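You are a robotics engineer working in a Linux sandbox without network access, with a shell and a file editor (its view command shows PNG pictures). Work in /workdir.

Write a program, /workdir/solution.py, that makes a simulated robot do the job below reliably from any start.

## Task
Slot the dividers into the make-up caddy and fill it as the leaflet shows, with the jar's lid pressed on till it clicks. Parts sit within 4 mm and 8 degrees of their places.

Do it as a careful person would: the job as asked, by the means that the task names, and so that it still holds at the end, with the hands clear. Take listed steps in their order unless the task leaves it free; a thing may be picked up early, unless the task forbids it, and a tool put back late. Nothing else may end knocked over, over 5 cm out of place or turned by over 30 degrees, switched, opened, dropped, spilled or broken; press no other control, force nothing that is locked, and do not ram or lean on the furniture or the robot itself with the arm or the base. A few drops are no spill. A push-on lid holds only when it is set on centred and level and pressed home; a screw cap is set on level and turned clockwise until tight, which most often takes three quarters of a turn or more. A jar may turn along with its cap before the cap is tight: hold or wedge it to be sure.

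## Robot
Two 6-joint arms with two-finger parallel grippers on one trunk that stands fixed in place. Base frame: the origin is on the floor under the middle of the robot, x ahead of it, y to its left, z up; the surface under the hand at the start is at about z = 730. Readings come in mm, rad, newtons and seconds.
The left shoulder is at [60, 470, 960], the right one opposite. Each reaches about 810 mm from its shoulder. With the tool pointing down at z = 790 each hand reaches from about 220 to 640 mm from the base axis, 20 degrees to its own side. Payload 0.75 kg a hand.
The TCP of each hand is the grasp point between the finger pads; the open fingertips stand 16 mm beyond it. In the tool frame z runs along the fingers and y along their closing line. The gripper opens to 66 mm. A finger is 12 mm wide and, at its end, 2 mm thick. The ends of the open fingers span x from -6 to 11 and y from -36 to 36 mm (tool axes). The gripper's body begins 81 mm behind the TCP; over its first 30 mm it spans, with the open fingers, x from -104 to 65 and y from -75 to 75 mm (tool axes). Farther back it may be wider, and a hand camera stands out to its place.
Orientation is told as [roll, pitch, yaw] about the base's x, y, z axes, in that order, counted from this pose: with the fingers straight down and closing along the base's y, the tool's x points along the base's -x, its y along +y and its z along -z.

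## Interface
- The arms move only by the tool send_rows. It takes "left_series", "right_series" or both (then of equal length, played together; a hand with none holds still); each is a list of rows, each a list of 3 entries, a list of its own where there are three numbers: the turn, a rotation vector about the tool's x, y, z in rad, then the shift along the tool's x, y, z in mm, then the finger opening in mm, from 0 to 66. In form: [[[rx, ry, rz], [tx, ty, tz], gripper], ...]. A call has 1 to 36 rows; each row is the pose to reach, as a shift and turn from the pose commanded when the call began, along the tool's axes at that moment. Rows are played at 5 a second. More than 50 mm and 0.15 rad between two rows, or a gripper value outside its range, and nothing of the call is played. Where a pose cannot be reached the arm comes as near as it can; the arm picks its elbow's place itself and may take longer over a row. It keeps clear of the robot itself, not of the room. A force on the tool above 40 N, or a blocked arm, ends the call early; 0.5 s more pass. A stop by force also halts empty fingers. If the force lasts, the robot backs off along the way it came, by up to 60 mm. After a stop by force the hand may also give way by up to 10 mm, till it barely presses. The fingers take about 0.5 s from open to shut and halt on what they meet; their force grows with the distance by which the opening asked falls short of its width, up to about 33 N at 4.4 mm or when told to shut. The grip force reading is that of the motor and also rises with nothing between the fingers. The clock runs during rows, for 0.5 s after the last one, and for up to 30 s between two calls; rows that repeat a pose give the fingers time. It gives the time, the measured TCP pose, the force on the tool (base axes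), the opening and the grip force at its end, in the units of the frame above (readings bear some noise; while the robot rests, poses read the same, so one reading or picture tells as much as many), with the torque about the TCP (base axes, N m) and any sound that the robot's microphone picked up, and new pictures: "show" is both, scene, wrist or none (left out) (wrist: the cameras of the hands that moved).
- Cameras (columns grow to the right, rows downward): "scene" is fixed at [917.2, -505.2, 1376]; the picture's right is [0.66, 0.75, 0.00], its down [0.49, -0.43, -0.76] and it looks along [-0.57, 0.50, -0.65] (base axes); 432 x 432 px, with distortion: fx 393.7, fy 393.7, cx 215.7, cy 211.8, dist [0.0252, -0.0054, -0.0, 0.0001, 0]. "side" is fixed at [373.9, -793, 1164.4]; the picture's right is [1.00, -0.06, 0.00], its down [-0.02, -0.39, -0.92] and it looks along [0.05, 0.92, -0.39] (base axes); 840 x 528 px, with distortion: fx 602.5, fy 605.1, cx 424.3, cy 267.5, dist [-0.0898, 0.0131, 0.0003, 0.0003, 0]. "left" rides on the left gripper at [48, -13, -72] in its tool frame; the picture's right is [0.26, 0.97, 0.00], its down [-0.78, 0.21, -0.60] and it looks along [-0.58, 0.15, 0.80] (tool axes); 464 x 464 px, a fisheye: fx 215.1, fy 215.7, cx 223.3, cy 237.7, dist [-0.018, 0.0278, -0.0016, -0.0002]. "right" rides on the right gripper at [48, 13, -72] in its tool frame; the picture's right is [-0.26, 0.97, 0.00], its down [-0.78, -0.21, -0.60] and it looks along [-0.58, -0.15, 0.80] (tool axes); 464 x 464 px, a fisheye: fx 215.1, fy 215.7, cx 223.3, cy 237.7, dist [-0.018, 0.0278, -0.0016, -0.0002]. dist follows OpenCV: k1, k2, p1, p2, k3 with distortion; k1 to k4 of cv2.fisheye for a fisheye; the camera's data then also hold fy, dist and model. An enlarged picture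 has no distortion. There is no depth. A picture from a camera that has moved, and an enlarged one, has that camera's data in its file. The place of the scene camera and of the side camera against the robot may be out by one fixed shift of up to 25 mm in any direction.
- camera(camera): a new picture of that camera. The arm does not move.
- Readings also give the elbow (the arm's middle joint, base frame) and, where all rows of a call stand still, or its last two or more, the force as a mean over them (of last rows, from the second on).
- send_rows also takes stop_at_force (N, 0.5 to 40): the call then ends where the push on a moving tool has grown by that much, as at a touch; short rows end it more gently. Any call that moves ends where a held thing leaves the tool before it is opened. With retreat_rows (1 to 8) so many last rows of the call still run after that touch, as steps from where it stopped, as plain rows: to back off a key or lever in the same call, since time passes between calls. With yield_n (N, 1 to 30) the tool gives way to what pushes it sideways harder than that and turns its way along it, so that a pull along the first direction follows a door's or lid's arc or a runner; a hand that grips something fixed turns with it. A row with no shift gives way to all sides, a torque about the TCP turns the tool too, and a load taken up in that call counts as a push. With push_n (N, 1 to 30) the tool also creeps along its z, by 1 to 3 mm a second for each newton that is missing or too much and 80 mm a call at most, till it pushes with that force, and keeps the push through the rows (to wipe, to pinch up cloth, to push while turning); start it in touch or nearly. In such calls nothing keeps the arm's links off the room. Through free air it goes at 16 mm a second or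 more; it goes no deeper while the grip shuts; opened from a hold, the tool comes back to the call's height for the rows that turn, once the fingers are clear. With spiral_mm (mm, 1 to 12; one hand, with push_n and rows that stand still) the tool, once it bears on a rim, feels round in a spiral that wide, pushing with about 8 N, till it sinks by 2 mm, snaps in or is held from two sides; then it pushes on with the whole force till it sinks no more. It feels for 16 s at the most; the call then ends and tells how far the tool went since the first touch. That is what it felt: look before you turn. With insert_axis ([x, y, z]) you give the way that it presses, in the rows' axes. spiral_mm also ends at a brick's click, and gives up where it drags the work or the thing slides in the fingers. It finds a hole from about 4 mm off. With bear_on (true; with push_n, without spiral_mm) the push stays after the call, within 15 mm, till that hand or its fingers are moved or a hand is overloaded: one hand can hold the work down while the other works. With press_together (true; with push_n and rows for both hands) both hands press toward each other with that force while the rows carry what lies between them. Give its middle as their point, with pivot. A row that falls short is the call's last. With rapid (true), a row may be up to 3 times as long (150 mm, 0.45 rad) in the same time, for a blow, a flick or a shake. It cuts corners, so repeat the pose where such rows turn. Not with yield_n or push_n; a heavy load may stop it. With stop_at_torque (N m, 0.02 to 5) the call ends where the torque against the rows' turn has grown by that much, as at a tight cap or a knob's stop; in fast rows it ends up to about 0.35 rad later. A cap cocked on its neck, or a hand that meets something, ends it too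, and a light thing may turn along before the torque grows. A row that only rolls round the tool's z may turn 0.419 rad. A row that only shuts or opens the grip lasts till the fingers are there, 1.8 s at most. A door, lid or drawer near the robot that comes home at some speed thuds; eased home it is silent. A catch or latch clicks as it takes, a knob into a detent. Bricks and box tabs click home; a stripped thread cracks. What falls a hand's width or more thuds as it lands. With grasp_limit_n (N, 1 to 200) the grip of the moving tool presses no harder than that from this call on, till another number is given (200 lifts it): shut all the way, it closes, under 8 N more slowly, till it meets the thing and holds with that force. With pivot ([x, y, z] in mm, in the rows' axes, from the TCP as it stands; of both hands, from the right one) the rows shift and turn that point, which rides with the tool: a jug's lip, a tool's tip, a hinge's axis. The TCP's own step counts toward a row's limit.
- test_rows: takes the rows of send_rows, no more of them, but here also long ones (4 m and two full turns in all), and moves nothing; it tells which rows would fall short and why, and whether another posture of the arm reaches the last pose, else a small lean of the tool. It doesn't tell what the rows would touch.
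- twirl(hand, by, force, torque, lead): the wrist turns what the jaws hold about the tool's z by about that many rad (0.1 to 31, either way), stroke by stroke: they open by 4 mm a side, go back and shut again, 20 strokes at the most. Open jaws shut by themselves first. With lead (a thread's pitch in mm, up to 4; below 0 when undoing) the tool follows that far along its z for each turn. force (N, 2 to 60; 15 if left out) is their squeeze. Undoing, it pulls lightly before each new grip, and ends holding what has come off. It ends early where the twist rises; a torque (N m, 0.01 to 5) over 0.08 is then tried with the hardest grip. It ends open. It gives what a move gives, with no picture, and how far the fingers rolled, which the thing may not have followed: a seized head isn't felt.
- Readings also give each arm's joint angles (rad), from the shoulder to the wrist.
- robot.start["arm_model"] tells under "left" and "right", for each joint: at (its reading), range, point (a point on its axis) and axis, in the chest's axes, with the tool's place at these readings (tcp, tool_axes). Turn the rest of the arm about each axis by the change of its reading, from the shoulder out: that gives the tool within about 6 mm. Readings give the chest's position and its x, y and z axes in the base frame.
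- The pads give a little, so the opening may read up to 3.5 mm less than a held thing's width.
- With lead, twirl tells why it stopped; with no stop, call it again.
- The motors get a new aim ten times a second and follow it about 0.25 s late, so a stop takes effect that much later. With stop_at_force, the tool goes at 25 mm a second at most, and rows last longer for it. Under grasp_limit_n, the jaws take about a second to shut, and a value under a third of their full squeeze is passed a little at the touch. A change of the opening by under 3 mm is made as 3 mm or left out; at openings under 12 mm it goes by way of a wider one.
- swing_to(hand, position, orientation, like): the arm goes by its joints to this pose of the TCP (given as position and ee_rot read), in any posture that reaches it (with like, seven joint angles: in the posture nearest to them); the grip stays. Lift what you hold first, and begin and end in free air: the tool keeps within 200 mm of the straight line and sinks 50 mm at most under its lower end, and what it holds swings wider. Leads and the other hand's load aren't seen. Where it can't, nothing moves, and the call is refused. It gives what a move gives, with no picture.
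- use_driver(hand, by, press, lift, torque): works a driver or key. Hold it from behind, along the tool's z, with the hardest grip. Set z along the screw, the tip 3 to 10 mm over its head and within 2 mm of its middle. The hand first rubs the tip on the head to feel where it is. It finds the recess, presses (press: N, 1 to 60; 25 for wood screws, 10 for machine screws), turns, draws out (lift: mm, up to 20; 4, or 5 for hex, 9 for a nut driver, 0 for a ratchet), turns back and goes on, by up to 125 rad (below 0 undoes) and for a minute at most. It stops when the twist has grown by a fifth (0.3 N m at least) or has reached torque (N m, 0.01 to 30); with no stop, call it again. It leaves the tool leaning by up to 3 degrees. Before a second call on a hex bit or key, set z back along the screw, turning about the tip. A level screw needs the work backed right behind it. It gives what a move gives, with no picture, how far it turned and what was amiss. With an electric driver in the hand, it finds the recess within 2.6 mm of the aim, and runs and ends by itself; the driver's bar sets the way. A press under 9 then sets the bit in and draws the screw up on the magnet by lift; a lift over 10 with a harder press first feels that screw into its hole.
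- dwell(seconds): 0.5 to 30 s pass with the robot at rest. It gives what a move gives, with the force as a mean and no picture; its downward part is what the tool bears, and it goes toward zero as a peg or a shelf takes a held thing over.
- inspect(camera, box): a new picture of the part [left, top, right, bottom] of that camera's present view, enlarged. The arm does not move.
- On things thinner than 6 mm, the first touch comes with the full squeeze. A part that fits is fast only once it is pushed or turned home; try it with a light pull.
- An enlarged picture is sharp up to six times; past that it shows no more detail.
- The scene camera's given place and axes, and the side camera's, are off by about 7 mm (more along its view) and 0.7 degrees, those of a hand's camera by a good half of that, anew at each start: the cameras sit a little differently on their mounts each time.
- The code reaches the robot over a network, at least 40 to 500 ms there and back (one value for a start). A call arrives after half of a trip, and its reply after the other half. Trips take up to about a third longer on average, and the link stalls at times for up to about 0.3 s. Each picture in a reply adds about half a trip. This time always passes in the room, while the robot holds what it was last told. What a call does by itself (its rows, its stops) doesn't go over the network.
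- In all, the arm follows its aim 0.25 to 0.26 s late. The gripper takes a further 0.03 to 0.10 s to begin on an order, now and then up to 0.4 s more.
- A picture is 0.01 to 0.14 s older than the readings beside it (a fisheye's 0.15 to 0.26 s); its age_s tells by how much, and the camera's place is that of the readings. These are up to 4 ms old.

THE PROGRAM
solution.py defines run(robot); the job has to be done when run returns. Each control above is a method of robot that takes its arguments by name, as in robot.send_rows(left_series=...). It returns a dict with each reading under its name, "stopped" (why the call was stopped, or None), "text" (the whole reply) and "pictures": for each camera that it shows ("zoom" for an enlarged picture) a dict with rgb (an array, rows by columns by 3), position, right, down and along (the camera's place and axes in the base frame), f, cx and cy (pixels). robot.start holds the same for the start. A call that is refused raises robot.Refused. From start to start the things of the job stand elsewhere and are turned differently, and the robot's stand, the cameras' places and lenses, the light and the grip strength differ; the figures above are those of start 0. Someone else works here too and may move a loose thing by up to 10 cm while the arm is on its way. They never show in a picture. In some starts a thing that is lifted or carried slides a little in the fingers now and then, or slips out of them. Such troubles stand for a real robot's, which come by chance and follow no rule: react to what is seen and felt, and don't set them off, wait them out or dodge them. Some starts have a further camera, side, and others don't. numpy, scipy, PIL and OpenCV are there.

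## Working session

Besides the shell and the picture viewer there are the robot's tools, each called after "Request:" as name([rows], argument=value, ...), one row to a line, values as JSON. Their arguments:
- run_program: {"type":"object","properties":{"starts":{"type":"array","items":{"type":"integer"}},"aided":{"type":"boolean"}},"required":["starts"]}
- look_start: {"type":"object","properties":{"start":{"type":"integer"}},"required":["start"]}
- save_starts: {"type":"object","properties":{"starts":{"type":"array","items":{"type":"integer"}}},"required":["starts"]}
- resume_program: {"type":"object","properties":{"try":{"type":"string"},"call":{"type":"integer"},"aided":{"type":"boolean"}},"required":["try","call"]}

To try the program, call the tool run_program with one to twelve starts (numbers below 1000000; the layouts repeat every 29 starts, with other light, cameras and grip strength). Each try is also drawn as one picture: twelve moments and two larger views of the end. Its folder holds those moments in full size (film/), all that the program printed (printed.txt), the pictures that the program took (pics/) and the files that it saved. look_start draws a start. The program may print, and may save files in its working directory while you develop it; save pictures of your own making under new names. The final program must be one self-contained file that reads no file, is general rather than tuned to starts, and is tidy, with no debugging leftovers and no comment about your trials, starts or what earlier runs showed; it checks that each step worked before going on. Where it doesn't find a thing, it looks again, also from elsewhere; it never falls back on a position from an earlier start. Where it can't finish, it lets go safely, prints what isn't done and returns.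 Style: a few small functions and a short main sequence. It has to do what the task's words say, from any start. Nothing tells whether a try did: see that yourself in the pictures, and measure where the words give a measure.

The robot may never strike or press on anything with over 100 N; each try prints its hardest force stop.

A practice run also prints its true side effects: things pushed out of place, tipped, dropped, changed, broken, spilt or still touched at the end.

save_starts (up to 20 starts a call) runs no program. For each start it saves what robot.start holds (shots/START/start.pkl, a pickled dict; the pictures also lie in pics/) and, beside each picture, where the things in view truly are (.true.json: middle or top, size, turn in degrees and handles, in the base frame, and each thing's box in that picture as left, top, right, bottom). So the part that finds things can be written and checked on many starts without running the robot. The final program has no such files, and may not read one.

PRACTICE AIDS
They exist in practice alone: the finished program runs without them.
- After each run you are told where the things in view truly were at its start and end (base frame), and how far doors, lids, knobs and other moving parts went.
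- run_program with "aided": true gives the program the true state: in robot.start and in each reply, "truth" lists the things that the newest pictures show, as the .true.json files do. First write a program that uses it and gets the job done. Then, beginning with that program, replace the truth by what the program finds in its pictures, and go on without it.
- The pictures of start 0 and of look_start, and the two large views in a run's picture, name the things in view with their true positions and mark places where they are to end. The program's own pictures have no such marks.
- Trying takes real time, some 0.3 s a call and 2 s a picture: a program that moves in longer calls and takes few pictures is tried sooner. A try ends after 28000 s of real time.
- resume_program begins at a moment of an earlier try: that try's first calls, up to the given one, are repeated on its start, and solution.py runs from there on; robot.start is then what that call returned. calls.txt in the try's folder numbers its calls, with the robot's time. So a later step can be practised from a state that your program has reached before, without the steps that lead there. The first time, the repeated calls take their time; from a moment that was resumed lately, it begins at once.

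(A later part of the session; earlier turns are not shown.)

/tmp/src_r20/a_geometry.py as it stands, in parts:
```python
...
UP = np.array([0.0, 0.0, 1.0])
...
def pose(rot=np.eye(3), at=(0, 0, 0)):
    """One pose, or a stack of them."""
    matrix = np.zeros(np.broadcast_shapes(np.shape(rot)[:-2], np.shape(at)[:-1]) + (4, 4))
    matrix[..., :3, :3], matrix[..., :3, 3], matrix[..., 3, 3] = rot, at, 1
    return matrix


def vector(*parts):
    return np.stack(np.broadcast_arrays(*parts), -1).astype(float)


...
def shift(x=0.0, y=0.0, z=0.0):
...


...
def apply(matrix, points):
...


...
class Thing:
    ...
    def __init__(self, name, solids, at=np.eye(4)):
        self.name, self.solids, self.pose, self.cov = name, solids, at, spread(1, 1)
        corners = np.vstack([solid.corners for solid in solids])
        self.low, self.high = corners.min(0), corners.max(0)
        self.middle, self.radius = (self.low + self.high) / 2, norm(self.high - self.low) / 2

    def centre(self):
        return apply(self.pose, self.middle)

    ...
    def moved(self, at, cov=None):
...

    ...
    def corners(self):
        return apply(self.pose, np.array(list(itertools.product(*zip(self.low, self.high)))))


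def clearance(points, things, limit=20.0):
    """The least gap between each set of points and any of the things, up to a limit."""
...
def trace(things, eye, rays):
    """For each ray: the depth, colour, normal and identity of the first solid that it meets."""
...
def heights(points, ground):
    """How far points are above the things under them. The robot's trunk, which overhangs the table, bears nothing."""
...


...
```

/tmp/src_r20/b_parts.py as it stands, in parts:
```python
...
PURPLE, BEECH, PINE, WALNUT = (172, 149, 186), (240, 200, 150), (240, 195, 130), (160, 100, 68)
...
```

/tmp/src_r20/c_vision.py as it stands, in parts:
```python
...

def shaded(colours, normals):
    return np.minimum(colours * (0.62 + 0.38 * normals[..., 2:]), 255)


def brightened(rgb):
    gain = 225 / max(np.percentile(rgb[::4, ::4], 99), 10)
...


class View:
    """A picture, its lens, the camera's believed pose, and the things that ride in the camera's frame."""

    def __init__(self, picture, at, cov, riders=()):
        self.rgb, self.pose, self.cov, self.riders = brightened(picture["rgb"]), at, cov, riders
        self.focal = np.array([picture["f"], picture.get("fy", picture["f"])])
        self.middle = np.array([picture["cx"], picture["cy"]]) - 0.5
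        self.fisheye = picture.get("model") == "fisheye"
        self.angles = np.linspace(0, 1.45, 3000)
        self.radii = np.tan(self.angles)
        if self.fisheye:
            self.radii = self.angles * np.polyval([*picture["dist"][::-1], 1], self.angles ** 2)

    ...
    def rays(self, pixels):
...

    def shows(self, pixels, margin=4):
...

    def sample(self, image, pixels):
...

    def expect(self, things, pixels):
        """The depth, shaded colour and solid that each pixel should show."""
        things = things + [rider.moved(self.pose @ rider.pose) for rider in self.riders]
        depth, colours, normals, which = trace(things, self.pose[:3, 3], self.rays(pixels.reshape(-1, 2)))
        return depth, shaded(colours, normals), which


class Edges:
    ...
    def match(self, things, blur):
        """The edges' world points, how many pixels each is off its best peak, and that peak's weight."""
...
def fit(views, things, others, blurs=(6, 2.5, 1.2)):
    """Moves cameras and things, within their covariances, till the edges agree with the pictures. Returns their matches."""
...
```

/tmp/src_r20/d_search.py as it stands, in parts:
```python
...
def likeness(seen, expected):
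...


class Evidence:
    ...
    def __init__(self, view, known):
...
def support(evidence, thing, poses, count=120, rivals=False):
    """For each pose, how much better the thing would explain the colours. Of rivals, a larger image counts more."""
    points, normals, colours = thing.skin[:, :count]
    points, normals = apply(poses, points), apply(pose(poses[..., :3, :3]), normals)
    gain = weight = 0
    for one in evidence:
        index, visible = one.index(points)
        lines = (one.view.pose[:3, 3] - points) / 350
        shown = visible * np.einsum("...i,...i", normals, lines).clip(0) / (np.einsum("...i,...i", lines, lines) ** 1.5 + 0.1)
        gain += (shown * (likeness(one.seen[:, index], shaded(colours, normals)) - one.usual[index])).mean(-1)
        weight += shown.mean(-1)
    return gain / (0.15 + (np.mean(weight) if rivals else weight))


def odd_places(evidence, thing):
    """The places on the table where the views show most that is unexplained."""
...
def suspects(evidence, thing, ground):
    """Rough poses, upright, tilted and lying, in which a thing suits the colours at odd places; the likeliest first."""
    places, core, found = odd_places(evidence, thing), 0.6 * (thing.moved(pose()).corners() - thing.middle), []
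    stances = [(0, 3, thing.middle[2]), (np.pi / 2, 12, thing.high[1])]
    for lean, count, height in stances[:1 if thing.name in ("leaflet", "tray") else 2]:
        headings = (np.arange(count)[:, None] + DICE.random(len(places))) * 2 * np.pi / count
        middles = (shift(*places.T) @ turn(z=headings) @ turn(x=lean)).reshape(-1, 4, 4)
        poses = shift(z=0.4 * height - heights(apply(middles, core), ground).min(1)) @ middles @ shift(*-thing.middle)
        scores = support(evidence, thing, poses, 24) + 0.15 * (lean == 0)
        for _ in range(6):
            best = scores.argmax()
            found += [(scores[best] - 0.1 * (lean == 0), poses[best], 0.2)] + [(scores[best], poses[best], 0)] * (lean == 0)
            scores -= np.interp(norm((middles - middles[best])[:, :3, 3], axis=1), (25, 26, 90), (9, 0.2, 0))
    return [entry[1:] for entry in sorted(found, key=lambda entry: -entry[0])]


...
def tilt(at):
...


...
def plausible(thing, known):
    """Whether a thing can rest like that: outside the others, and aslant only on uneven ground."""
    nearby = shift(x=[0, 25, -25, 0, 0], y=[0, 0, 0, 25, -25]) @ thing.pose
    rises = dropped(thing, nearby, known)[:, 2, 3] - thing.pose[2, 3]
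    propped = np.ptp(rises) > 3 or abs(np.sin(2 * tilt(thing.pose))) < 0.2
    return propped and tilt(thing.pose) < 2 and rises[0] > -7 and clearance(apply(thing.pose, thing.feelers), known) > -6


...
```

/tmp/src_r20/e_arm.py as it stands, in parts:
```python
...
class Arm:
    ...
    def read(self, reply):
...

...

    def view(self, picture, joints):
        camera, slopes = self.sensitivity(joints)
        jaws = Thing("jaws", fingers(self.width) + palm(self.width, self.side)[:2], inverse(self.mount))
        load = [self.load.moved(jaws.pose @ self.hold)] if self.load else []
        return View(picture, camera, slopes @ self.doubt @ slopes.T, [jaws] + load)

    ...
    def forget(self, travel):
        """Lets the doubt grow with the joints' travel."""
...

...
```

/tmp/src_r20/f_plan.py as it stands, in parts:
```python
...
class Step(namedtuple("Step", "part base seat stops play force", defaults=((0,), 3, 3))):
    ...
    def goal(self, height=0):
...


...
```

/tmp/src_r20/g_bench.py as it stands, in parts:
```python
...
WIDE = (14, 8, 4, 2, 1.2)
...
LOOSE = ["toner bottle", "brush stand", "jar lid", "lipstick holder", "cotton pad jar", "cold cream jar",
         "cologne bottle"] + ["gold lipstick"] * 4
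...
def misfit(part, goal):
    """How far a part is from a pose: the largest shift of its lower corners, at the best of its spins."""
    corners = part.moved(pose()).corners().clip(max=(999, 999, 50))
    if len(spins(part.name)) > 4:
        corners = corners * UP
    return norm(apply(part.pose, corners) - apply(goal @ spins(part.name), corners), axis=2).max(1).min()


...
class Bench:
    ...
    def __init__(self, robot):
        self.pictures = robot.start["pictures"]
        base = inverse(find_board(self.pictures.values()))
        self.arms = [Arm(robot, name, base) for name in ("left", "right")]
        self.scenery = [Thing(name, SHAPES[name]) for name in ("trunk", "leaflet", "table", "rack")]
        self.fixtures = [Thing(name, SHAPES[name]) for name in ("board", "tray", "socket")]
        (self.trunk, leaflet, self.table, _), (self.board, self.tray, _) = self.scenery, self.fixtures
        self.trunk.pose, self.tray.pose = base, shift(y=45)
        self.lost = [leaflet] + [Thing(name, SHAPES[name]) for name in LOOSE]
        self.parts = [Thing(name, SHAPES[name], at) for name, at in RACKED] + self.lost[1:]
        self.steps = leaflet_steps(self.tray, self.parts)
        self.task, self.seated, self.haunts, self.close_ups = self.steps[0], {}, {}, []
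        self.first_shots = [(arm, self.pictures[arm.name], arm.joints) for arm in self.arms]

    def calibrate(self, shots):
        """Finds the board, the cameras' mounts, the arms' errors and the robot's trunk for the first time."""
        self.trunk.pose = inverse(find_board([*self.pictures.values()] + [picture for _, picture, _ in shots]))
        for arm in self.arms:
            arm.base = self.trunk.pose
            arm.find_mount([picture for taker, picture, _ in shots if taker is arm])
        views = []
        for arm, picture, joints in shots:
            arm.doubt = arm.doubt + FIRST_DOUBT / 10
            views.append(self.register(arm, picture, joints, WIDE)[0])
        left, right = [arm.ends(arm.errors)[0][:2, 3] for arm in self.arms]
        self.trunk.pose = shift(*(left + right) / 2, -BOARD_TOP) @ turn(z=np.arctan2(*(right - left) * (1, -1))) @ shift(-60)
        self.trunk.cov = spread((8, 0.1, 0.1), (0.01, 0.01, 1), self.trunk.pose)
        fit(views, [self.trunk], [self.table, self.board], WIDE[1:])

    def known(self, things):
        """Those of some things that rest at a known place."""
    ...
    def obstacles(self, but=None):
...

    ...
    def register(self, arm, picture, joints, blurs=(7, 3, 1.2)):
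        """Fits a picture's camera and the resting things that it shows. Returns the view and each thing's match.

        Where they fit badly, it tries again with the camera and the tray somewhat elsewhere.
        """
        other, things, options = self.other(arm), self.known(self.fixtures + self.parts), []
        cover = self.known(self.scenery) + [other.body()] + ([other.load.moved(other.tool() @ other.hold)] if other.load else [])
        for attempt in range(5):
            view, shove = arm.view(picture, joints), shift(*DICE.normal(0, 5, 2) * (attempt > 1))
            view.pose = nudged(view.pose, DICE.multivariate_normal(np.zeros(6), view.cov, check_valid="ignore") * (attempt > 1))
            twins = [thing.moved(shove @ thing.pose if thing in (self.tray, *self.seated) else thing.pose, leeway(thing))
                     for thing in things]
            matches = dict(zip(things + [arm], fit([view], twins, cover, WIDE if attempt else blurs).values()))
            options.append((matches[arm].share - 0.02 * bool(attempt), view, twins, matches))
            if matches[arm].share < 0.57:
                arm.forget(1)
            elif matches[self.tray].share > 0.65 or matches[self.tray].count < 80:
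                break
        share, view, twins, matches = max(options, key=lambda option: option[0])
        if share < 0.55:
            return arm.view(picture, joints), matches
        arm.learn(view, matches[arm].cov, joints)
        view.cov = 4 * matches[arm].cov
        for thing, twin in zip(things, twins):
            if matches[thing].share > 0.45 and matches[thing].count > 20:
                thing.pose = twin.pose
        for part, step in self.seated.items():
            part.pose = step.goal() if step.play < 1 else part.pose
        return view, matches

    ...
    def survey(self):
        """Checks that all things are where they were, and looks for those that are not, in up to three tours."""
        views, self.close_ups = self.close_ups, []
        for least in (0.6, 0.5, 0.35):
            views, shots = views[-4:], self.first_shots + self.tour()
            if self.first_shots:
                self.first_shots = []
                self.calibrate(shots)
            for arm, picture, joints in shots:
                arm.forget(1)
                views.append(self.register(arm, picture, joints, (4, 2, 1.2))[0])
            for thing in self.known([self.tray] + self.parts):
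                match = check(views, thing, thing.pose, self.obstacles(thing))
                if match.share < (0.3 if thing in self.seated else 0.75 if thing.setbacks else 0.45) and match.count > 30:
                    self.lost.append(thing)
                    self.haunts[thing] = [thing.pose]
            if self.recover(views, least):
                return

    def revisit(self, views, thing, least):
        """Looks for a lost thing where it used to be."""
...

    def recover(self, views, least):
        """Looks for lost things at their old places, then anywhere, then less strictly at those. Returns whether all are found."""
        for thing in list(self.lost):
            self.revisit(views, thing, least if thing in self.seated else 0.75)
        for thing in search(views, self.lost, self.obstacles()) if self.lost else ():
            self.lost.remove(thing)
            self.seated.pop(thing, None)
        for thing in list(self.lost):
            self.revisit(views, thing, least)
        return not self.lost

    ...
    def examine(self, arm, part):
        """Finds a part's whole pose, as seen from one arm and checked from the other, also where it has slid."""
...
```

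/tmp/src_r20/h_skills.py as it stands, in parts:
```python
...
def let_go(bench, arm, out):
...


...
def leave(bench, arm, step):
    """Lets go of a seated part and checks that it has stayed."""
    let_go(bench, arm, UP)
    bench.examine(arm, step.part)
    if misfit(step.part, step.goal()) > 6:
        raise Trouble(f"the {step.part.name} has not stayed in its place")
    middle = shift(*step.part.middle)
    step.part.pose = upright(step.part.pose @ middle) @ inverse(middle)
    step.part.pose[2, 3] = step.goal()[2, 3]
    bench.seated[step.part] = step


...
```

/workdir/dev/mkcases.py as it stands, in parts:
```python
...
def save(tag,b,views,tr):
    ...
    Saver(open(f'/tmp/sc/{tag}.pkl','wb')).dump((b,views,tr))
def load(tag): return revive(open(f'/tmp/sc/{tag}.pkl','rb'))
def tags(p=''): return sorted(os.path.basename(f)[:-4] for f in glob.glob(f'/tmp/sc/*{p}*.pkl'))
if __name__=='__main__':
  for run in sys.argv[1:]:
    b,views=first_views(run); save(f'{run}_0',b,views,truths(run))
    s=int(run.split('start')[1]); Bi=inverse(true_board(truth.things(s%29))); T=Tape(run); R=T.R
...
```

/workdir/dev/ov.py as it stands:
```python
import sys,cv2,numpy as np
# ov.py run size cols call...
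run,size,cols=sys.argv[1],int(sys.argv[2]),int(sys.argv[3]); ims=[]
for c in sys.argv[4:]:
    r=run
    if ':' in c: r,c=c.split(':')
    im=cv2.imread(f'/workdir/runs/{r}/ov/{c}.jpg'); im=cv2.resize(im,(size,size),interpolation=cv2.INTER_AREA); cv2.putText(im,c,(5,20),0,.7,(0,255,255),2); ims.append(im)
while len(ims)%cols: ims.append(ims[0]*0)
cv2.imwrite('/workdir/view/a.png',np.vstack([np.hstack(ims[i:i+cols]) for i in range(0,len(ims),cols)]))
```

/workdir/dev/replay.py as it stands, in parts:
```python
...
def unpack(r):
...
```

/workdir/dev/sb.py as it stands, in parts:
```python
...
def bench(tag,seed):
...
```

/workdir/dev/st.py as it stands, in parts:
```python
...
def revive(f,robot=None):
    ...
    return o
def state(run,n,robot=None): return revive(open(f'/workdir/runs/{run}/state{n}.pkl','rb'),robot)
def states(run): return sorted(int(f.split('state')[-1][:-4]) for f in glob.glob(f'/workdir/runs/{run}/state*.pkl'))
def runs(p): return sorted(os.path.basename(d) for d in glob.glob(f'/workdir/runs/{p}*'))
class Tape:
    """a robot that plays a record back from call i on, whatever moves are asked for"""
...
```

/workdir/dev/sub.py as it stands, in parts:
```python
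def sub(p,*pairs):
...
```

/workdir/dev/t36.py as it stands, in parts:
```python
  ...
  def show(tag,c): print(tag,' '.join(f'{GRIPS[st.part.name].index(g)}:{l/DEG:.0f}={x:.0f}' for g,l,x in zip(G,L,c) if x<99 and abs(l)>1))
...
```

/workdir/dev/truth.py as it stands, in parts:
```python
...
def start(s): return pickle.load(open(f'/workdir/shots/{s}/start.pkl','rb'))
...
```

View /workdir/view/a.png

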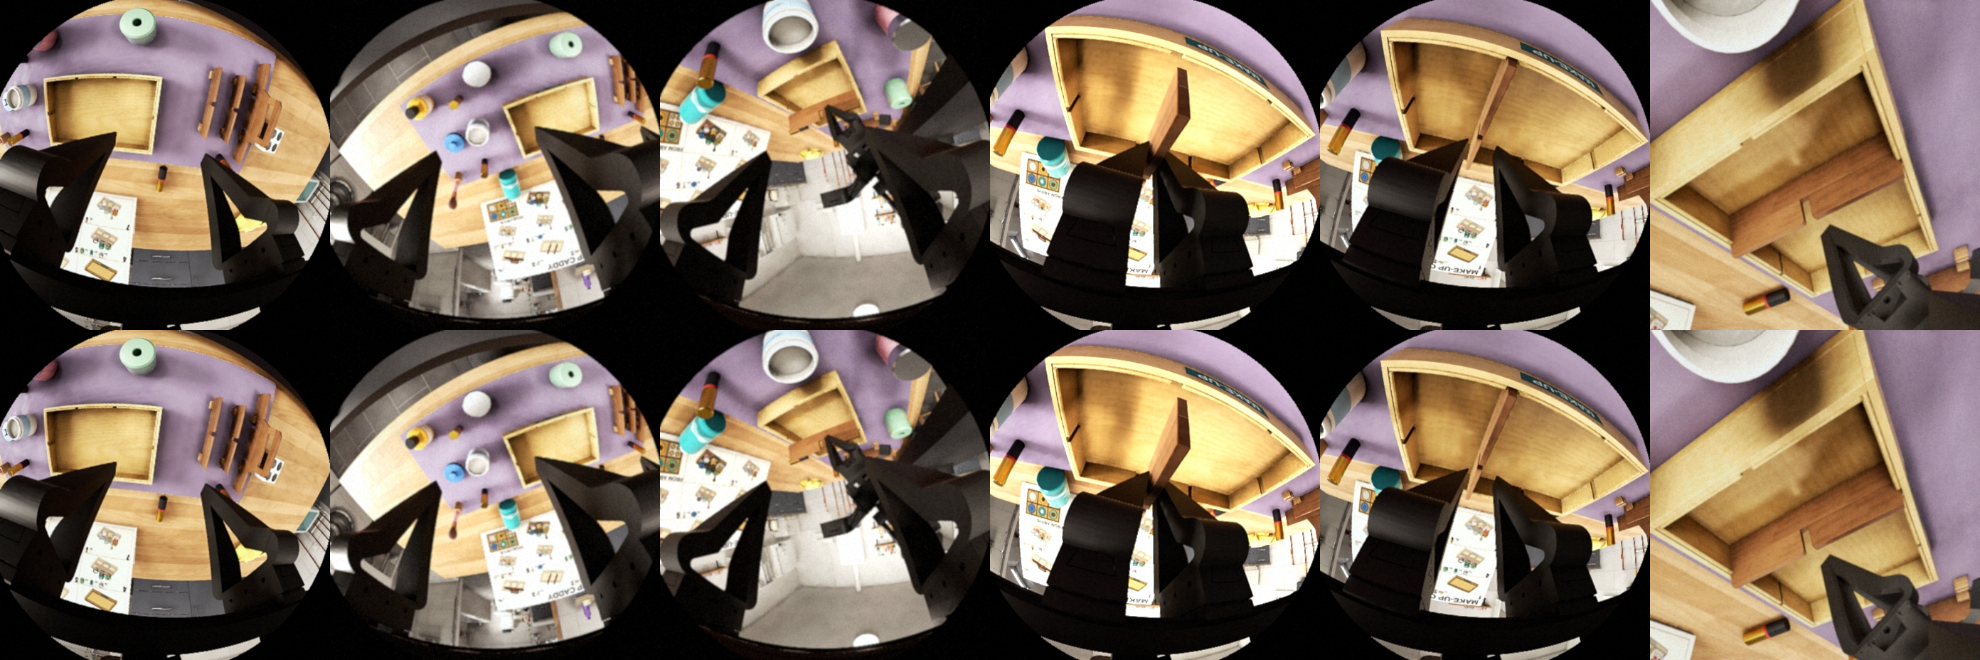

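```bash
cd /workdir/dev; rm -f ../view/a.png; python ov.py 020_start192 760 2 42b 46b 46a 49
```

```text
(no output)
```

View /workdir/view/a.png

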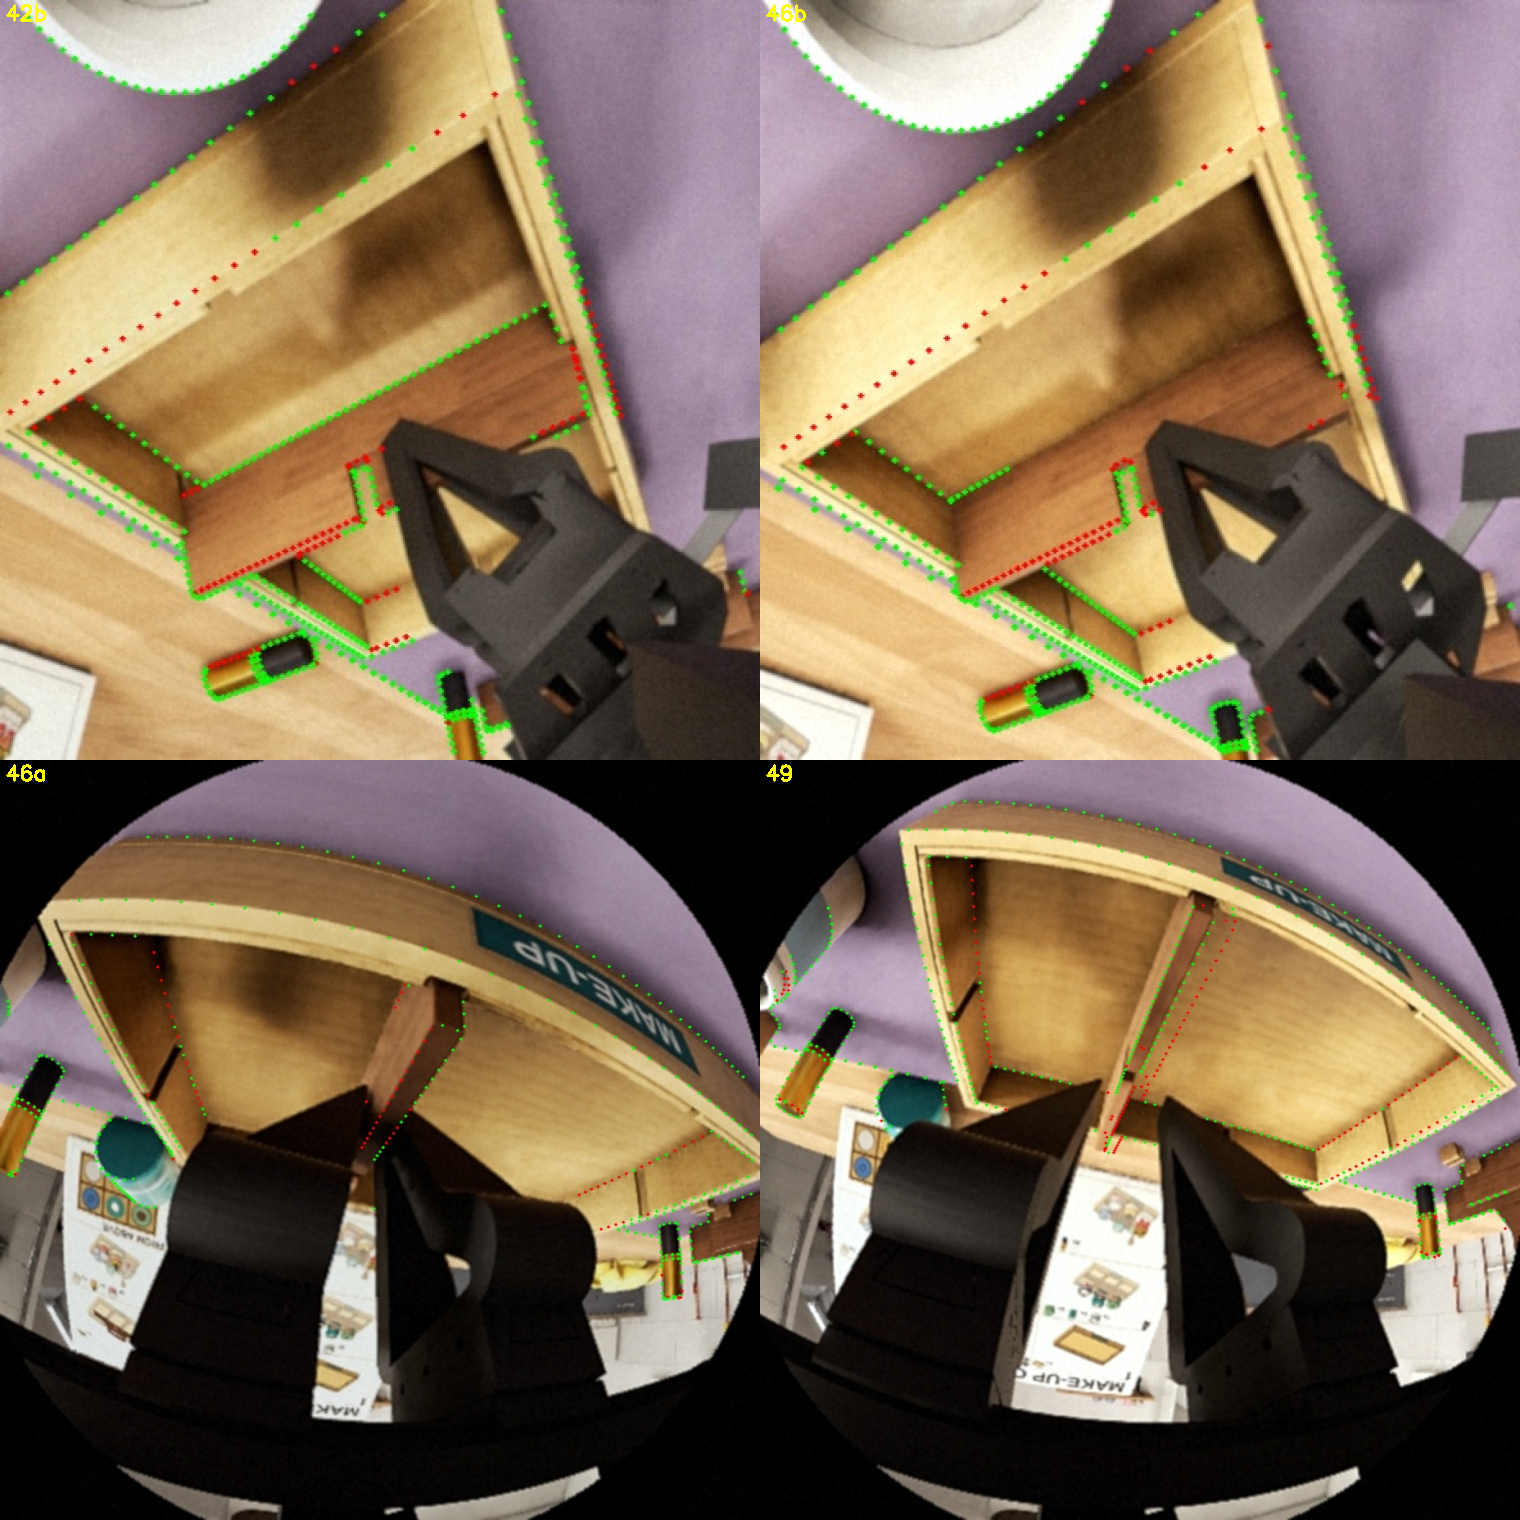

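```bash
cd /workdir/dev; cat > t64.py <<'E'
"""light per run: side-face brightness relative to top, by heading of the normal"""
from st import *
cv2.setNumThreads(1)
def survey_views(run):
    T=Tape(run); n=states(run)[0]; b=state(run,n,T); views=[]
    for name,k,d in T.R[1:n+1]:
        if name=='send_rows': [a.read(d) for a in b.arms if a.name+'_series' in k]
        elif name=='camera': a=b.arms[k['camera']=='right']; a.forget(1); views.append(b.register(a,unpack(d)['pictures'][a.name],a.joints)[0])
    return b,views[-8:]
if __name__=='__main__':
  for run in [r for p in sys.argv[1:] for r in runs(p)]:
    b,views=survey_views(run); N=[];Y=[];W=[]
    for v in views:
        px=vector(*np.mgrid[0:464:3,0:464:3]).reshape(-1,2); px=px[v.shows(px)]
        d,c,n,w=trace(b.obstacles()+[r.moved(v.pose@r.pose) for r in v.riders],v.pose[:3,3],v.rays(px)); y=v.sample(v.rgb,px[None])[0].sum(1)/c.sum(1)
        ok=(d<np.inf)&(c.sum(1)>300); y/=np.median(y[ok&(n[:,2]>.9)]); s=ok&(abs(n[:,2])<.2); N.append(n[s]);Y.append(y[s]);W.append((c[s]==WALNUT).all(1))
    N,Y,W=map(np.concatenate,(N,Y,W)); h=np.round(np.arctan2(N[:,1],N[:,0])/(np.pi/2))%4
    co=np.linalg.lstsq(np.c_[N[:,:2],np.ones(len(N))],Y,rcond=None)[0]
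    print(run[:3],run[9:],*[f'{x:5.2f}' for x in co],'| +x +y -x -y',*[f'{np.median(Y[h==k]):.2f}' for k in range(4)],'| walnut',*[f'{np.median(Y[W&(h==k)]):.2f}' for k in (0,2)],flush=True)
E
(python t64.py 018 019_start1[45] & python t64.py 020 019_start1[67]; wait) 2>&1 | sort
```

```text
018 119 -0.01 -0.00  0.58 | +x +y -x -y 0.54 0.63 0.55 0.58 | walnut 0.45 0.46
018 120  0.13  0.01  0.68 | +x +y -x -y 0.87 0.68 0.56 0.65 | walnut 0.82 0.53
018 123  0.03  0.01  0.60 | +x +y -x -y 0.61 0.72 0.59 0.57 | walnut 0.51 0.41
018 126  0.10 -0.01  0.62 | +x +y -x -y 0.73 0.62 0.49 0.64 | walnut 0.61 0.41
018 128  0.11  0.03  0.66 | +x +y -x -y 0.79 0.80 0.56 0.59 | walnut 0.74 0.48
018 129  0.02 -0.03  0.56 | +x +y -x -y 0.53 0.57 0.52 0.60 | walnut 0.45 0.36
018 132  0.10  0.02  0.61 | +x +y -x -y 0.69 0.62 0.52 0.57 | walnut 0.63 0.25
018 134  0.07  0.02  0.55 | +x +y -x -y 0.61 0.60 0.47 0.51 | walnut 0.55 0.36
018 137  0.07  0.05  0.68 | +x +y -x -y 0.78 0.74 0.63 0.60 | walnut 0.70 0.32
018 141  0.03 -0.00  0.60 | +x +y -x -y 0.61 0.68 0.56 0.59 | walnut 0.52 0.41
018 143  0.01  0.04  0.61 | +x +y -x -y 0.58 0.67 0.57 0.56 | walnut 0.49 0.50
018 144  0.18  0.06  0.71 | +x +y -x -y 0.98 0.68 0.56 0.58 | walnut 0.91 0.49
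019 147  0.04  0.02  0.64 | +x +y -x -y 0.70 0.65 0.60 0.62 | walnut 0.63 0.51
019 150 -0.01 -0.00  0.55 | +x +y -x -y 0.50 0.61 0.52 0.54 | walnut 0.42 0.40
019 152  0.05  0.01  0.57 | +x +y -x -y 0.60 0.74 0.52 0.54 | walnut 0.53 0.21
019 154  0.11  0.05  0.69 | +x +y -x -y 0.88 0.70 0.59 0.61 | walnut 0.82 0.63
019 159  0.00 -0.01  0.56 | +x +y -x -y 0.52 0.65 0.51 0.55 | walnut 0.41 0.44
019 160  0.05  0.04  0.58 | +x +y -x -y 0.60 0.63 0.50 0.52 | walnut 0.49 0.41
019 164  0.03  0.04  0.62 | +x +y -x -y 0.63 0.63 0.58 0.53 | walnut 0.57 0.47
019 165  0.06  0.04  0.61 | +x +y -x -y 0.68 0.67 0.55 0.56 | walnut 0.57 0.54
019 168  0.07 -0.01  0.60 | +x +y -x -y 0.64 0.65 0.52 0.58 | walnut 0.51 0.42
019 169  0.07  0.05  0.67 | +x +y -x -y 0.76 0.69 0.64 0.57 | walnut 0.68 0.49
019 171  0.09 -0.01  0.65 | +x +y -x -y 0.75 0.70 0.55 0.66 | walnut 0.68 0.51
019 172 -0.00 -0.01  0.56 | +x +y -x -y 0.50 0.60 0.53 0.58 | walnut 0.39 0.47
020 174 -0.06  0.04  0.58 | +x +y -x -y 0.48 0.71 0.64 0.54 | walnut 0.39 0.67
020 175  0.07  0.04  0.56 | +x +y -x -y 0.59 0.71 0.45 0.51 | walnut 0.50 0.46
020 177  0.28  0.04  0.73 | +x +y -x -y 1.13 0.65 0.49 0.64 | walnut 1.14 0.37
020 178  0.08 -0.01  0.62 | +x +y -x -y 0.70 0.64 0.53 0.60 | walnut 0.61 0.48
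020 180  0.05  0.00  0.58 | +x +y -x -y 0.60 0.63 0.54 0.57 | walnut 0.49 0.37
020 181 -0.03  0.02  0.54 | +x +y -x -y 0.45 0.65 0.56 0.51 | walnut 0.37 0.24
020 182 -0.06  0.03  0.54 | +x +y -x -y 0.42 0.65 0.56 0.50 | walnut 0.34 0.45
020 185  0.01  0.02  0.63 | +x +y -x -y 0.64 0.67 0.61 0.63 | walnut 0.57 0.51
020 191  0.06 -0.02  0.59 | +x +y -x -y 0.63 0.60 0.52 0.60 | walnut 0.50 0.38
020 192  0.23  0.06  0.71 | +x +y -x -y 1.04 0.65 0.54 0.59 | walnut 1.07 0.48
020 195 -0.05  0.04  0.60 | +x +y -x -y 0.52 0.73 0.65 0.57 | walnut 0.42 0.35
020 196  0.10  0.01  0.62 | +x +y -x -y 0.73 0.60 0.50 0.59 | walnut 0.63 0.37
```

```bash
cd /workdir/dev; grep -n "shaded\|View(" *.py | grep -v "^t[0-9]" | head; python - <<'E'
from sub import sub
sub('c_vision.py','''def shaded(colours, normals):
    return np.minimum(colours * (0.62 + 0.38 * normals[..., 2:]), 255)


''','','''    def __init__(self, picture, at, cov, riders=()):
        self.rgb, self.pose, self.cov, self.riders = brightened(picture["rgb"]), at, cov, riders
''','''    def __init__(self, picture, at, cov, riders=(), light=(0, 0, 0)):
        self.rgb, self.pose, self.cov, self.riders, self.light = brightened(picture["rgb"]), at, cov, riders, light
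''','''    """A picture, its lens, the camera's believed pose, and the things that ride in the camera's frame."""
''','''    """A picture, its lens, the camera's believed pose, the things that ride in its frame, and the side light."""
''','''    def expect(self, things, pixels):
        """The depth, shaded colour and solid that each pixel should show."""
        things = things + [rider.moved(self.pose @ rider.pose) for rider in self.riders]
        depth, colours, normals, which = trace(things, self.pose[:3, 3], self.rays(pixels.reshape(-1, 2)))
        return depth, shaded(colours, normals), which
''','''    def surfaces(self, things, pixels):
        things = things + [rider.moved(self.pose @ rider.pose) for rider in self.riders]
        return trace(things, self.pose[:3, 3], self.rays(pixels.reshape(-1, 2)))

    def shaded(self, colours, normals):
        return np.minimum(colours * (0.59 + 0.41 * normals @ UP + (normals @ self.light).clip(0))[..., None], 255)

    def expect(self, things, pixels):
        """The depth, shaded colour and solid that each pixel should show."""
        depth, colours, normals, which = self.surfaces(things, pixels)
        return depth, self.shaded(colours, normals), which


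def side_light(views, things):
    """The direction and strength of the light that falls on upright faces from one side."""
    pixels, samples = vector(*np.mgrid[0:len(views[0].rgb):3, 0:len(views[0].rgb):3]), []
    for view in views:
        _, colours, normals, _ = view.surfaces(things, pixels)
        brightness = view.sample(view.rgb, pixels).sum(-1).ravel() / colours.sum(1)
        pale = view.shows(pixels).ravel() & (colours.sum(1) > 300)
        if pale.any():
            samples += list(np.c_[normals[:, :2], brightness / np.median(brightness[pale])][pale & (normals[:, 2] < 0.2)])
    x, y, brightness = np.reshape(samples, (-1, 3)).T
    return np.linalg.lstsq(vector(x, y, 1), brightness, rcond=None)[0] * (2, 2, 0)
''')
sub('d_search.py','likeness(one.seen[:, index], shaded(colours, normals))','likeness(one.seen[:, index], one.view.shaded(colours, normals))',
'''    places, core, found = odd_places(evidence, thing), 0.6 * (thing.moved(pose()).corners() - thing.middle), []
''','''    places, found = odd_places(evidence, thing), []
''','''        poses = shift(z=0.4 * height - heights(apply(middles, core), ground).min(1)) @ middles @ shift(*-thing.middle)
''','''        poses = middles @ shift(*-thing.middle)
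        poses = shift(z=0.4 * height - heights(apply(poses, thing.core), ground).min(1)) @ poses
''','''    return propped and tilt(thing.pose) < 2 and rises[0] > -7 and clearance(apply(thing.pose, thing.feelers), known) > -6
''','''    outside = clearance(apply(thing.pose, thing.feelers), known) > -6 and clearance(apply(thing.pose, thing.core), known) > -1
    return propped and outside and tilt(thing.pose) < 2 and rises[0] > -7
''')
sub('a_geometry.py','''        self.middle, self.radius = (self.low + self.high) / 2, norm(self.high - self.low) / 2
''','''        self.middle, self.radius = (self.low + self.high) / 2, norm(self.high - self.low) / 2
        self.bounds = np.array(list(itertools.product(*zip(self.low, self.high))))
        self.core = 0.4 * self.middle + 0.6 * self.bounds
''','apply(self.pose, np.array(list(itertools.product(*zip(self.low, self.high)))))','apply(self.pose, self.bounds)')
sub('e_arm.py','''    def view(self, picture, joints):''','''    def view(self, picture, joints, light=(0, 0, 0)):''','slopes @ self.doubt @ slopes.T, [jaws] + load)','slopes @ self.doubt @ slopes.T, [jaws] + load, light)')
sub('g_bench.py','part.moved(pose()).corners().clip(','part.bounds.clip(',
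'''        self.pictures = robot.start["pictures"]
''','''        self.pictures, self.light = robot.start["pictures"], np.zeros(3)
''','''the arms' errors and the robot's trunk for the first time''','''the arms' errors, the robot's trunk and the light''',
'''        fit(views, [self.trunk], [self.table, self.board], WIDE[1:])
''','''        fit(views, [self.trunk], [self.table, self.board], WIDE[1:])
        self.light = side_light(views, self.obstacles())
''','view, shove = arm.view(picture, joints), ','view, shove = arm.view(picture, joints, self.light), ','return arm.view(picture, joints), matches','return arm.view(picture, joints, self.light), matches',
'''                if match.share < (0.3 if thing in self.seated else 0.75 if thing.setbacks else 0.45) and match.count > 30:
''','''                doubted = thing.setbacks and thing.name in LOOSE
                if match.share < (0.3 if thing in self.seated else 0.75 if doubted else 0.45) and match.count > 30:
''','''            self.revisit(views, thing, least if thing in self.seated else 0.75)
''','''            self.revisit(views, thing, 0.75 if thing.name in LOOSE and thing not in self.seated else least)
''')
sub('h_skills.py','''    let_go(bench, arm, UP)
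    bench.examine(arm, step.part)
    if misfit(step.part, step.goal()) > 6:
''','''    let_go(bench, arm, UP)
    bench.seated[step.part] = step
    bench.examine(arm, step.part)
    if misfit(step.part, step.goal()) > 6:
        del bench.seated[step.part]
''','''    step.part.pose[2, 3] = step.goal()[2, 3]
    bench.seated[step.part] = step
''','''    step.part.pose[2, 3] = step.goal()[2, 3]
''')
sub('dev/st.py','''def state(run,n,robot=None): return revive(open(f'/workdir/runs/{run}/state{n}.pkl','rb'),robot)
''','''def light(run): f=f'/tmp/light_{run}.npy'; return np.load(f) if os.path.exists(f) else np.zeros(3)
def state(run,n,robot=None):
    b=revive(open(f'/workdir/runs/{run}/state{n}.pkl','rb'),robot); b.__dict__.setdefault('light',light(run)); return b
''')
sub('dev/mkcases.py','''def load(tag): return revive(open(f'/tmp/sc/{tag}.pkl','rb'))
''','''def load(tag):
    o=revive(open(f'/tmp/sc/{tag}.pkl','rb'))
    for x in [o[0],*o[1]]: x.__dict__.setdefault('light',light(tag.rsplit('_',1)[0]))
    return o
''')
E
cat > t65.py <<'E'
from t64 import *
for run in [r for p in sys.argv[1:] for r in runs(p)]:
    try: b,views=survey_views(run)
    except Exception as e: continue
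    L=side_light(views,[t for t in b.obstacles() if t.name not in LOOSE+['leaflet']]); np.save(f'/tmp/light_{run}.npy',L); print(f'{run[9:]}:{L[0]:.2f},{L[1]:.2f}',end='  ',flush=True)
E
python t65.py 020 018 > /tmp/o1.txt & python t65.py 019 015 013 > /tmp/o2.txt; wait; cat /tmp/o1.txt /tmp/o2.txt; cat trackrep.py
```

```text
fake.py:23:            r=View(p,pose(),None).rays(np.reshape(box,(2,2))*1.); u=r[:,:2]/r[:,2:]; f=464/np.ptp(u,axis=0).max(); p.update(f=f,fy=f,cx=-f*u[0,0],cy=-f*u[0,1],model='pin')
fake.py:24:        v=View(p,a.tool()@a.mount,None); px=vector(*np.meshgrid(np.arange(464),np.arange(464)))
174:-0.09,0.07  175:0.12,0.08  177:0.64,0.02  178:0.11,0.05  180:0.13,-0.00  181:-0.05,-0.00  182:-0.09,0.06  185:0.06,-0.00  191:0.13,-0.09  192:0.51,0.01  195:-0.06,-0.01  196:0.21,-0.03  119:0.02,-0.06  120:0.21,0.13  123:0.03,-0.02  126:0.24,-0.02  128:0.23,0.09  129:0.10,-0.06  132:0.17,0.06  134:0.17,-0.04  137:0.17,0.08  141:0.10,-0.02  143:0.02,0.00  144:0.39,0.10  147:0.14,0.01  150:0.01,-0.04  152:0.11,-0.03  154:0.22,0.17  159:0.05,-0.03  160:0.07,0.03  164:0.06,0.07  165:0.14,0.04  168:0.17,-0.01  169:0.22,0.09  171:0.20,-0.04  172:-0.00,-0.05  100:-0.01,0.10  101:0.20,0.03  102:0.56,0.12  103:-0.18,-0.02  105:0.11,-0.02  106:0.04,-0.03  108:-0.27,0.39  110:0.28,0.04  111:0.03,-0.04  96:0.06,-0.05  97:0.04,0.15  99:0.21,0.11  0:0.26,0.05  1:0.20,-0.16  11:0.20,0.01  17:-0.00,-0.03  2:0.26,0.04  20:0.05,-0.01  22:0.14,0.08  3:0.04,-0.02  4:0.13,0.01  5:0.34,0.04  6:-0.04,-0.05  7:0.02,-0.06  import sys,glob,pickle,numpy as np
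from numpy.linalg import norm
D={t:{(f.split(f'tk_{t}_')[1][:-4],o[0],o[1]):o for f in glob.glob(f'/tmp/tk_{t}_0*.pkl') for o in pickle.load(open(f,'rb'))} for t in sys.argv[1:]}
keys=sorted(set.intersection(*[set(d) for d in D.values()]))
keys=[k for k in keys if k[1]=='reg' or min(norm(d[k][3]) for d in D.values())<12]
q=lambda a:' '.join('%.2f'%v for v in (np.sqrt(np.mean(np.square(a))),*np.percentile(a,(90,98,100))))
for t,d in D.items():
    r=[d[k] for k in keys if k[1]=='reg']; e=[d[k] for k in keys if k[1]=='exa']
    print(t,len(d),len(keys),'tray',q([norm(o[3]) for o in r]),'| share %.3f div %.3f'%(sum(o[4]*o[5] for o in r)/sum(o[5] for o in r),sum(o[6] for o in r)/sum(o[7] for o in r)),'| held',q([norm(o[3][:2]) for o in e if o[4]]),'| left',q([norm(o[3][:2]) for o in e if not o[4]]),'| z',q([abs(o[3][2]) for o in e]))
    w=sorted([k for k in keys if k[1]=='exa'],key=lambda k:-norm(d[k][3]))[:6]; print('    ',*[f'{k[0][9:]}:{k[2]} {d[k][2][:7]} {norm(d[k][3]):.1f}' for k in w])
```

```bash
cd /workdir/dev; cat > trackall.sh <<'E'
#!/bin/bash
# trackall.sh TAG [SRC] : frozen copy of src; SET=lit for side-lit runs
rm -rf /tmp/src_tk_$1 /tmp/tk_$1_0*; cp -r ${2:-/workdir/src} /tmp/src_tk_$1; cd /workdir/dev; export SRC=/tmp/src_tk_$1 N=${N:-18}
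if [ "$SET" = lit ]; then python track.py $1 020_start177 018_start120 & (N=1 python track.py $1 020_start192; python track.py $1 018_start144 015_start102); wait
else python track.py $1 020_start174 020_start191 019_start164 & python track.py $1 020_start180 020_start181 019_start171; wait; fi
E
time (SET=lit ./trackall.sh lb /tmp/src_r20; SET=lit ./trackall.sh l1) 2>&1 | tail; python trackrep.py lb l1
```

```text
Still running in the background as job /tmp/bash_jobs.1000/434f3c432d0a (pid 11925).
```

```bash
cat /tmp/bash_jobs.1000/434f3c432d0a/stdout; cd /workdir/dev; (./trackall.sh nb /tmp/src_r20; ./trackall.sh n1; python trackrep.py nb n1) > /tmp/o3.txt 2>&1 & cd /workdir/dev; cat t57.py; python t57.py 020 2>&1 | cut -c1-200 | head -40
```

```text
lb 1594 1551 tray 1.01 1.68 2.28 5.04 | share 0.844 div 0.655 | held 1.26 1.34 4.70 6.54 | left 0.87 1.23 1.98 2.69 | z 1.83 0.89 2.58 34.96
     102:656 gold li 35.0 177:97 short d 7.7 177:49 short d 6.4 177:80 short d 6.4 177:53 short d 6.0 177:61 short d 5.9
l1 1554 1551 tray 0.99 1.64 2.35 4.17 | share 0.896 div 0.669 | held 0.87 1.28 1.67 4.28 | left 0.81 1.22 1.61 2.12 | z 2.08 0.82 1.27 41.49
     144:604 gold li 41.5 177:185 short d 5.1 177:553 cold cr 4.3 102:52 short d 3.5 120:254 brush s 2.9 120:51 short d 2.3
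"""divider entries: estimated pose at aim and tilt after failure vs true offsets"""
from st import *
import re
for run in runs(sys.argv[1]):
  R=records(run); Bi=inverse(true_board(R[0][2]['truth'])); name=None; tray=None; ex=[]
  for l in open(f'/workdir/runs/{run}/log.txt'):
    if l[0]!='[': continue
    n=int(l[1:].split()[0])
    if 'MOVE' in l: name=l.split('MOVE ')[1].split(' to ')[0]; ex=[]
    tray=next((t for t in R[n][2].get('truth',[]) if t['name']=='caddy tray'),tray)
    if name and 'divider' in name:
        if ' exam ' in l:
            at=np.array(re.search(r'part at \[(.*?)\]',l)[1].split(),float); tl=np.array(re.search(r'tilt \[(.*?)\]',l)[1].split(),float); c=at+Thing(name,SHAPES[name]).middle[2]*np.r_[tl*DEG,1]
            T=min([t for t in R[n][2]['truth'] if t['name']==name]+[tray],key=lambda t:norm(apply(Bi,np.array(t['centre']))-c)); t=apply(Bi,np.array(T['centre']))-apply(Bi,np.array(tray['centre']))*(1,1,0)
            k=[1,0] if 'short' in name else [0,1]; ex.append((at[2]-6,t[k],tl[k],(T['yaw']-tray['yaw']+45)%90-45))
        elif 'ENTER False' in l:
            rim=26 if 'short' in name else 36; aim=[e for e in ex if e[0]>rim+.5]
            print(run[9:],n,name[:5],'aim',aim[-1][1] if aim else '', 'last h %.0f'%ex[-1][0],'true(len,lat)',ex[-1][1],'tilt',ex[-1][2],'yaw',ex[-1][3]); ex=[]
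174 121 handl aim [ 0. -1.] last h 18 true(len,lat) [-2.  -0.1] tilt [-3.3 -0.4] yaw 0.0
174 137 handl aim [ 2.  -0.9] last h 25 true(len,lat) [0.9 2. ] tilt [-0.2  0. ] yaw 0.0
174 154 handl aim [ 1. -1.] last h 24 true(len,lat) [0. 0.] tilt [-0.8 -0.3] yaw 0.0
174 170 handl aim [ 1. -1.] last h 24 true(len,lat) [2.9 1.1] tilt [-0.9 -0.2] yaw 0.0
175 72 short aim [ -0.6 -38.6] last h 21 true(len,lat) [ -0.4 -37.7] tilt [-3.5  0.7] yaw 0.0
177 49 short aim [ 0.7 42.3] last h 13 true(len,lat) [ 5.3 46.8] tilt [-8.8 -1.2] yaw 0.0
177 65 short aim [ 3.8 41.6] last h 16 true(len,lat) [ 2.4 45.5] tilt [-6.  -0.6] yaw -1.0
177 84 short aim [-1.1 40.1] last h 24 true(len,lat) [ 0.5 44.3] tilt [ 0.6 -0.4] yaw 0.0
177 97 short aim [-0.4 43.2] last h 10 true(len,lat) [ 3.2 47.6] tilt [-10.3  -0.8] yaw 0.0
177 116 short aim [-4.4 32.7] last h 25 true(len,lat) [-3.7 35.8] tilt [ 0.2 -1.3] yaw 1.0
177 134 short aim  last h 11 true(len,lat) [-1.1 40.1] tilt [-10.2  -2.1] yaw -2.0
177 214 short aim [  4.  -38.8] last h 26 true(len,lat) [  3.6 -34.8] tilt [-0.1  0.3] yaw 0.0
177 263 handl aim [-1.   0.1] last h 20 true(len,lat) [-0.9  1.1] tilt [-2.6  0.5] yaw 0.0
177 279 handl aim [0. 0.] last h 20 true(len,lat) [-0.9  1.1] tilt [-2.5  0.1] yaw 1.0
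177 293 handl aim [-0.1 -1. ] last h 24 true(len,lat) [0. 0.] tilt [-0.1 -0.3] yaw 0.0
180 41 short aim [-0.6 37. ] last h 26 true(len,lat) [ 0.2 39.1] tilt [-0.1  0.6] yaw 0.0
180 88 short aim [ -1.3 -38.2] last h 25 true(len,lat) [  0.6 -37. ] tilt [-0.1  0. ] yaw 0.0
180 105 short aim [  1.7 -38. ] last h 19 true(len,lat) [  1.6 -37. ] tilt [-6.2 -0.7] yaw 1.0
180 147 handl aim [ 1.  -0.1] last h 20 true(len,lat) [-1.   0.1] tilt [-3.   0.4] yaw 0.0
180 162 handl aim [ 1.  -0.1] last h 20 true(len,lat) [-1.   0.1] tilt [-2.6  0.2] yaw 0.0
180 174 handl aim  last h 20 true(len,lat) [-1.9  1.1] tilt [-2.7 -0. ] yaw 0.0
180 189 handl aim [1.1 0.9] last h 21 true(len,lat) [0.1 1. ] tilt [-2.   0.2] yaw 0.0
181 58 short aim [-0.2 36.5] last h 26 true(len,lat) [ 1.4 34.2] tilt [-0.2  0.8] yaw 0.0
181 104 short aim [ -0.1 -38.5] last h 22 true(len,lat) [  2.  -37.8] tilt [-3.8 -0.4] yaw 0.0
181 113 short aim [ -0.2 -39.5] last h 20 true(len,lat) [ -0.2 -39.5] tilt [-4.8  0.3] yaw 0.0
181 176 handl aim [ 0.2 -1. ] last h 24 true(len,lat) [-0.3  2. ] tilt [1.1 0.6] yaw 0.0
181 189 handl aim [-1.1  0.8] last h 24 true(len,lat) [-0.3  2. ] tilt [0.5 0.7] yaw 0.0
181 204 handl aim [-0.2  1. ] last h 25 true(len,lat) [-1.1  0.8] tilt [ 0.7 -0.4] yaw 0.0
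182 115 handl aim [ 1.  -0.1] last h 20 true(len,lat) [-1.1 -0.9] tilt [ 3.1 -0.2] yaw 0.0
182 130 handl aim [0. 0.] last h 21 true(len,lat) [0. 0.] tilt [-1.7  0.5] yaw -1.0
185 92 short aim [  1.1 -39.3] last h 11 true(len,lat) [ -0.8 -38.1] tilt [-3.   0.2] yaw 0.0
191 52 short aim [ 0.3 39. ] last h 26 true(len,lat) [ 3.3 34. ] tilt [-0.6  0.6] yaw 0.0
191 60 short aim [-0.7 37. ] last h 22 true(len,lat) [ 0.3 38. ] tilt [-2.2 -0.3] yaw -1.0
191 104 short aim [ -1.3 -39. ] last h 26 true(len,lat) [  0.7 -37. ] tilt [-0.2 -0. ] yaw 0.0
192 129 short aim [ 1.8 37.8] last h 7 true(len,lat) [ 0.6 38.6] tilt [-0.3 -1.3] yaw 0.0
192 141 short aim  last h 2 true(len,lat) [ 0.6 38.6] tilt [-0.2  0.6] yaw 0.0
192 151 short aim  last h 0 true(len,lat) [ 0.6 38.6] tilt [-0.1  0.9] yaw 0.0
192 228 short aim [ 0.6 38.6] last h -4 true(len,lat) [ 0.6 38.6] tilt [-0.2  0.2] yaw 0.0
192 239 short aim  last h 1 true(len,lat) [ 0.6 38.6] tilt [-0.2  1. ] yaw 0.0
192 250 short aim  last h 1 true(len,lat) [ 0.6 38.6] tilt [-0.2  0.9] yaw 0.0
```

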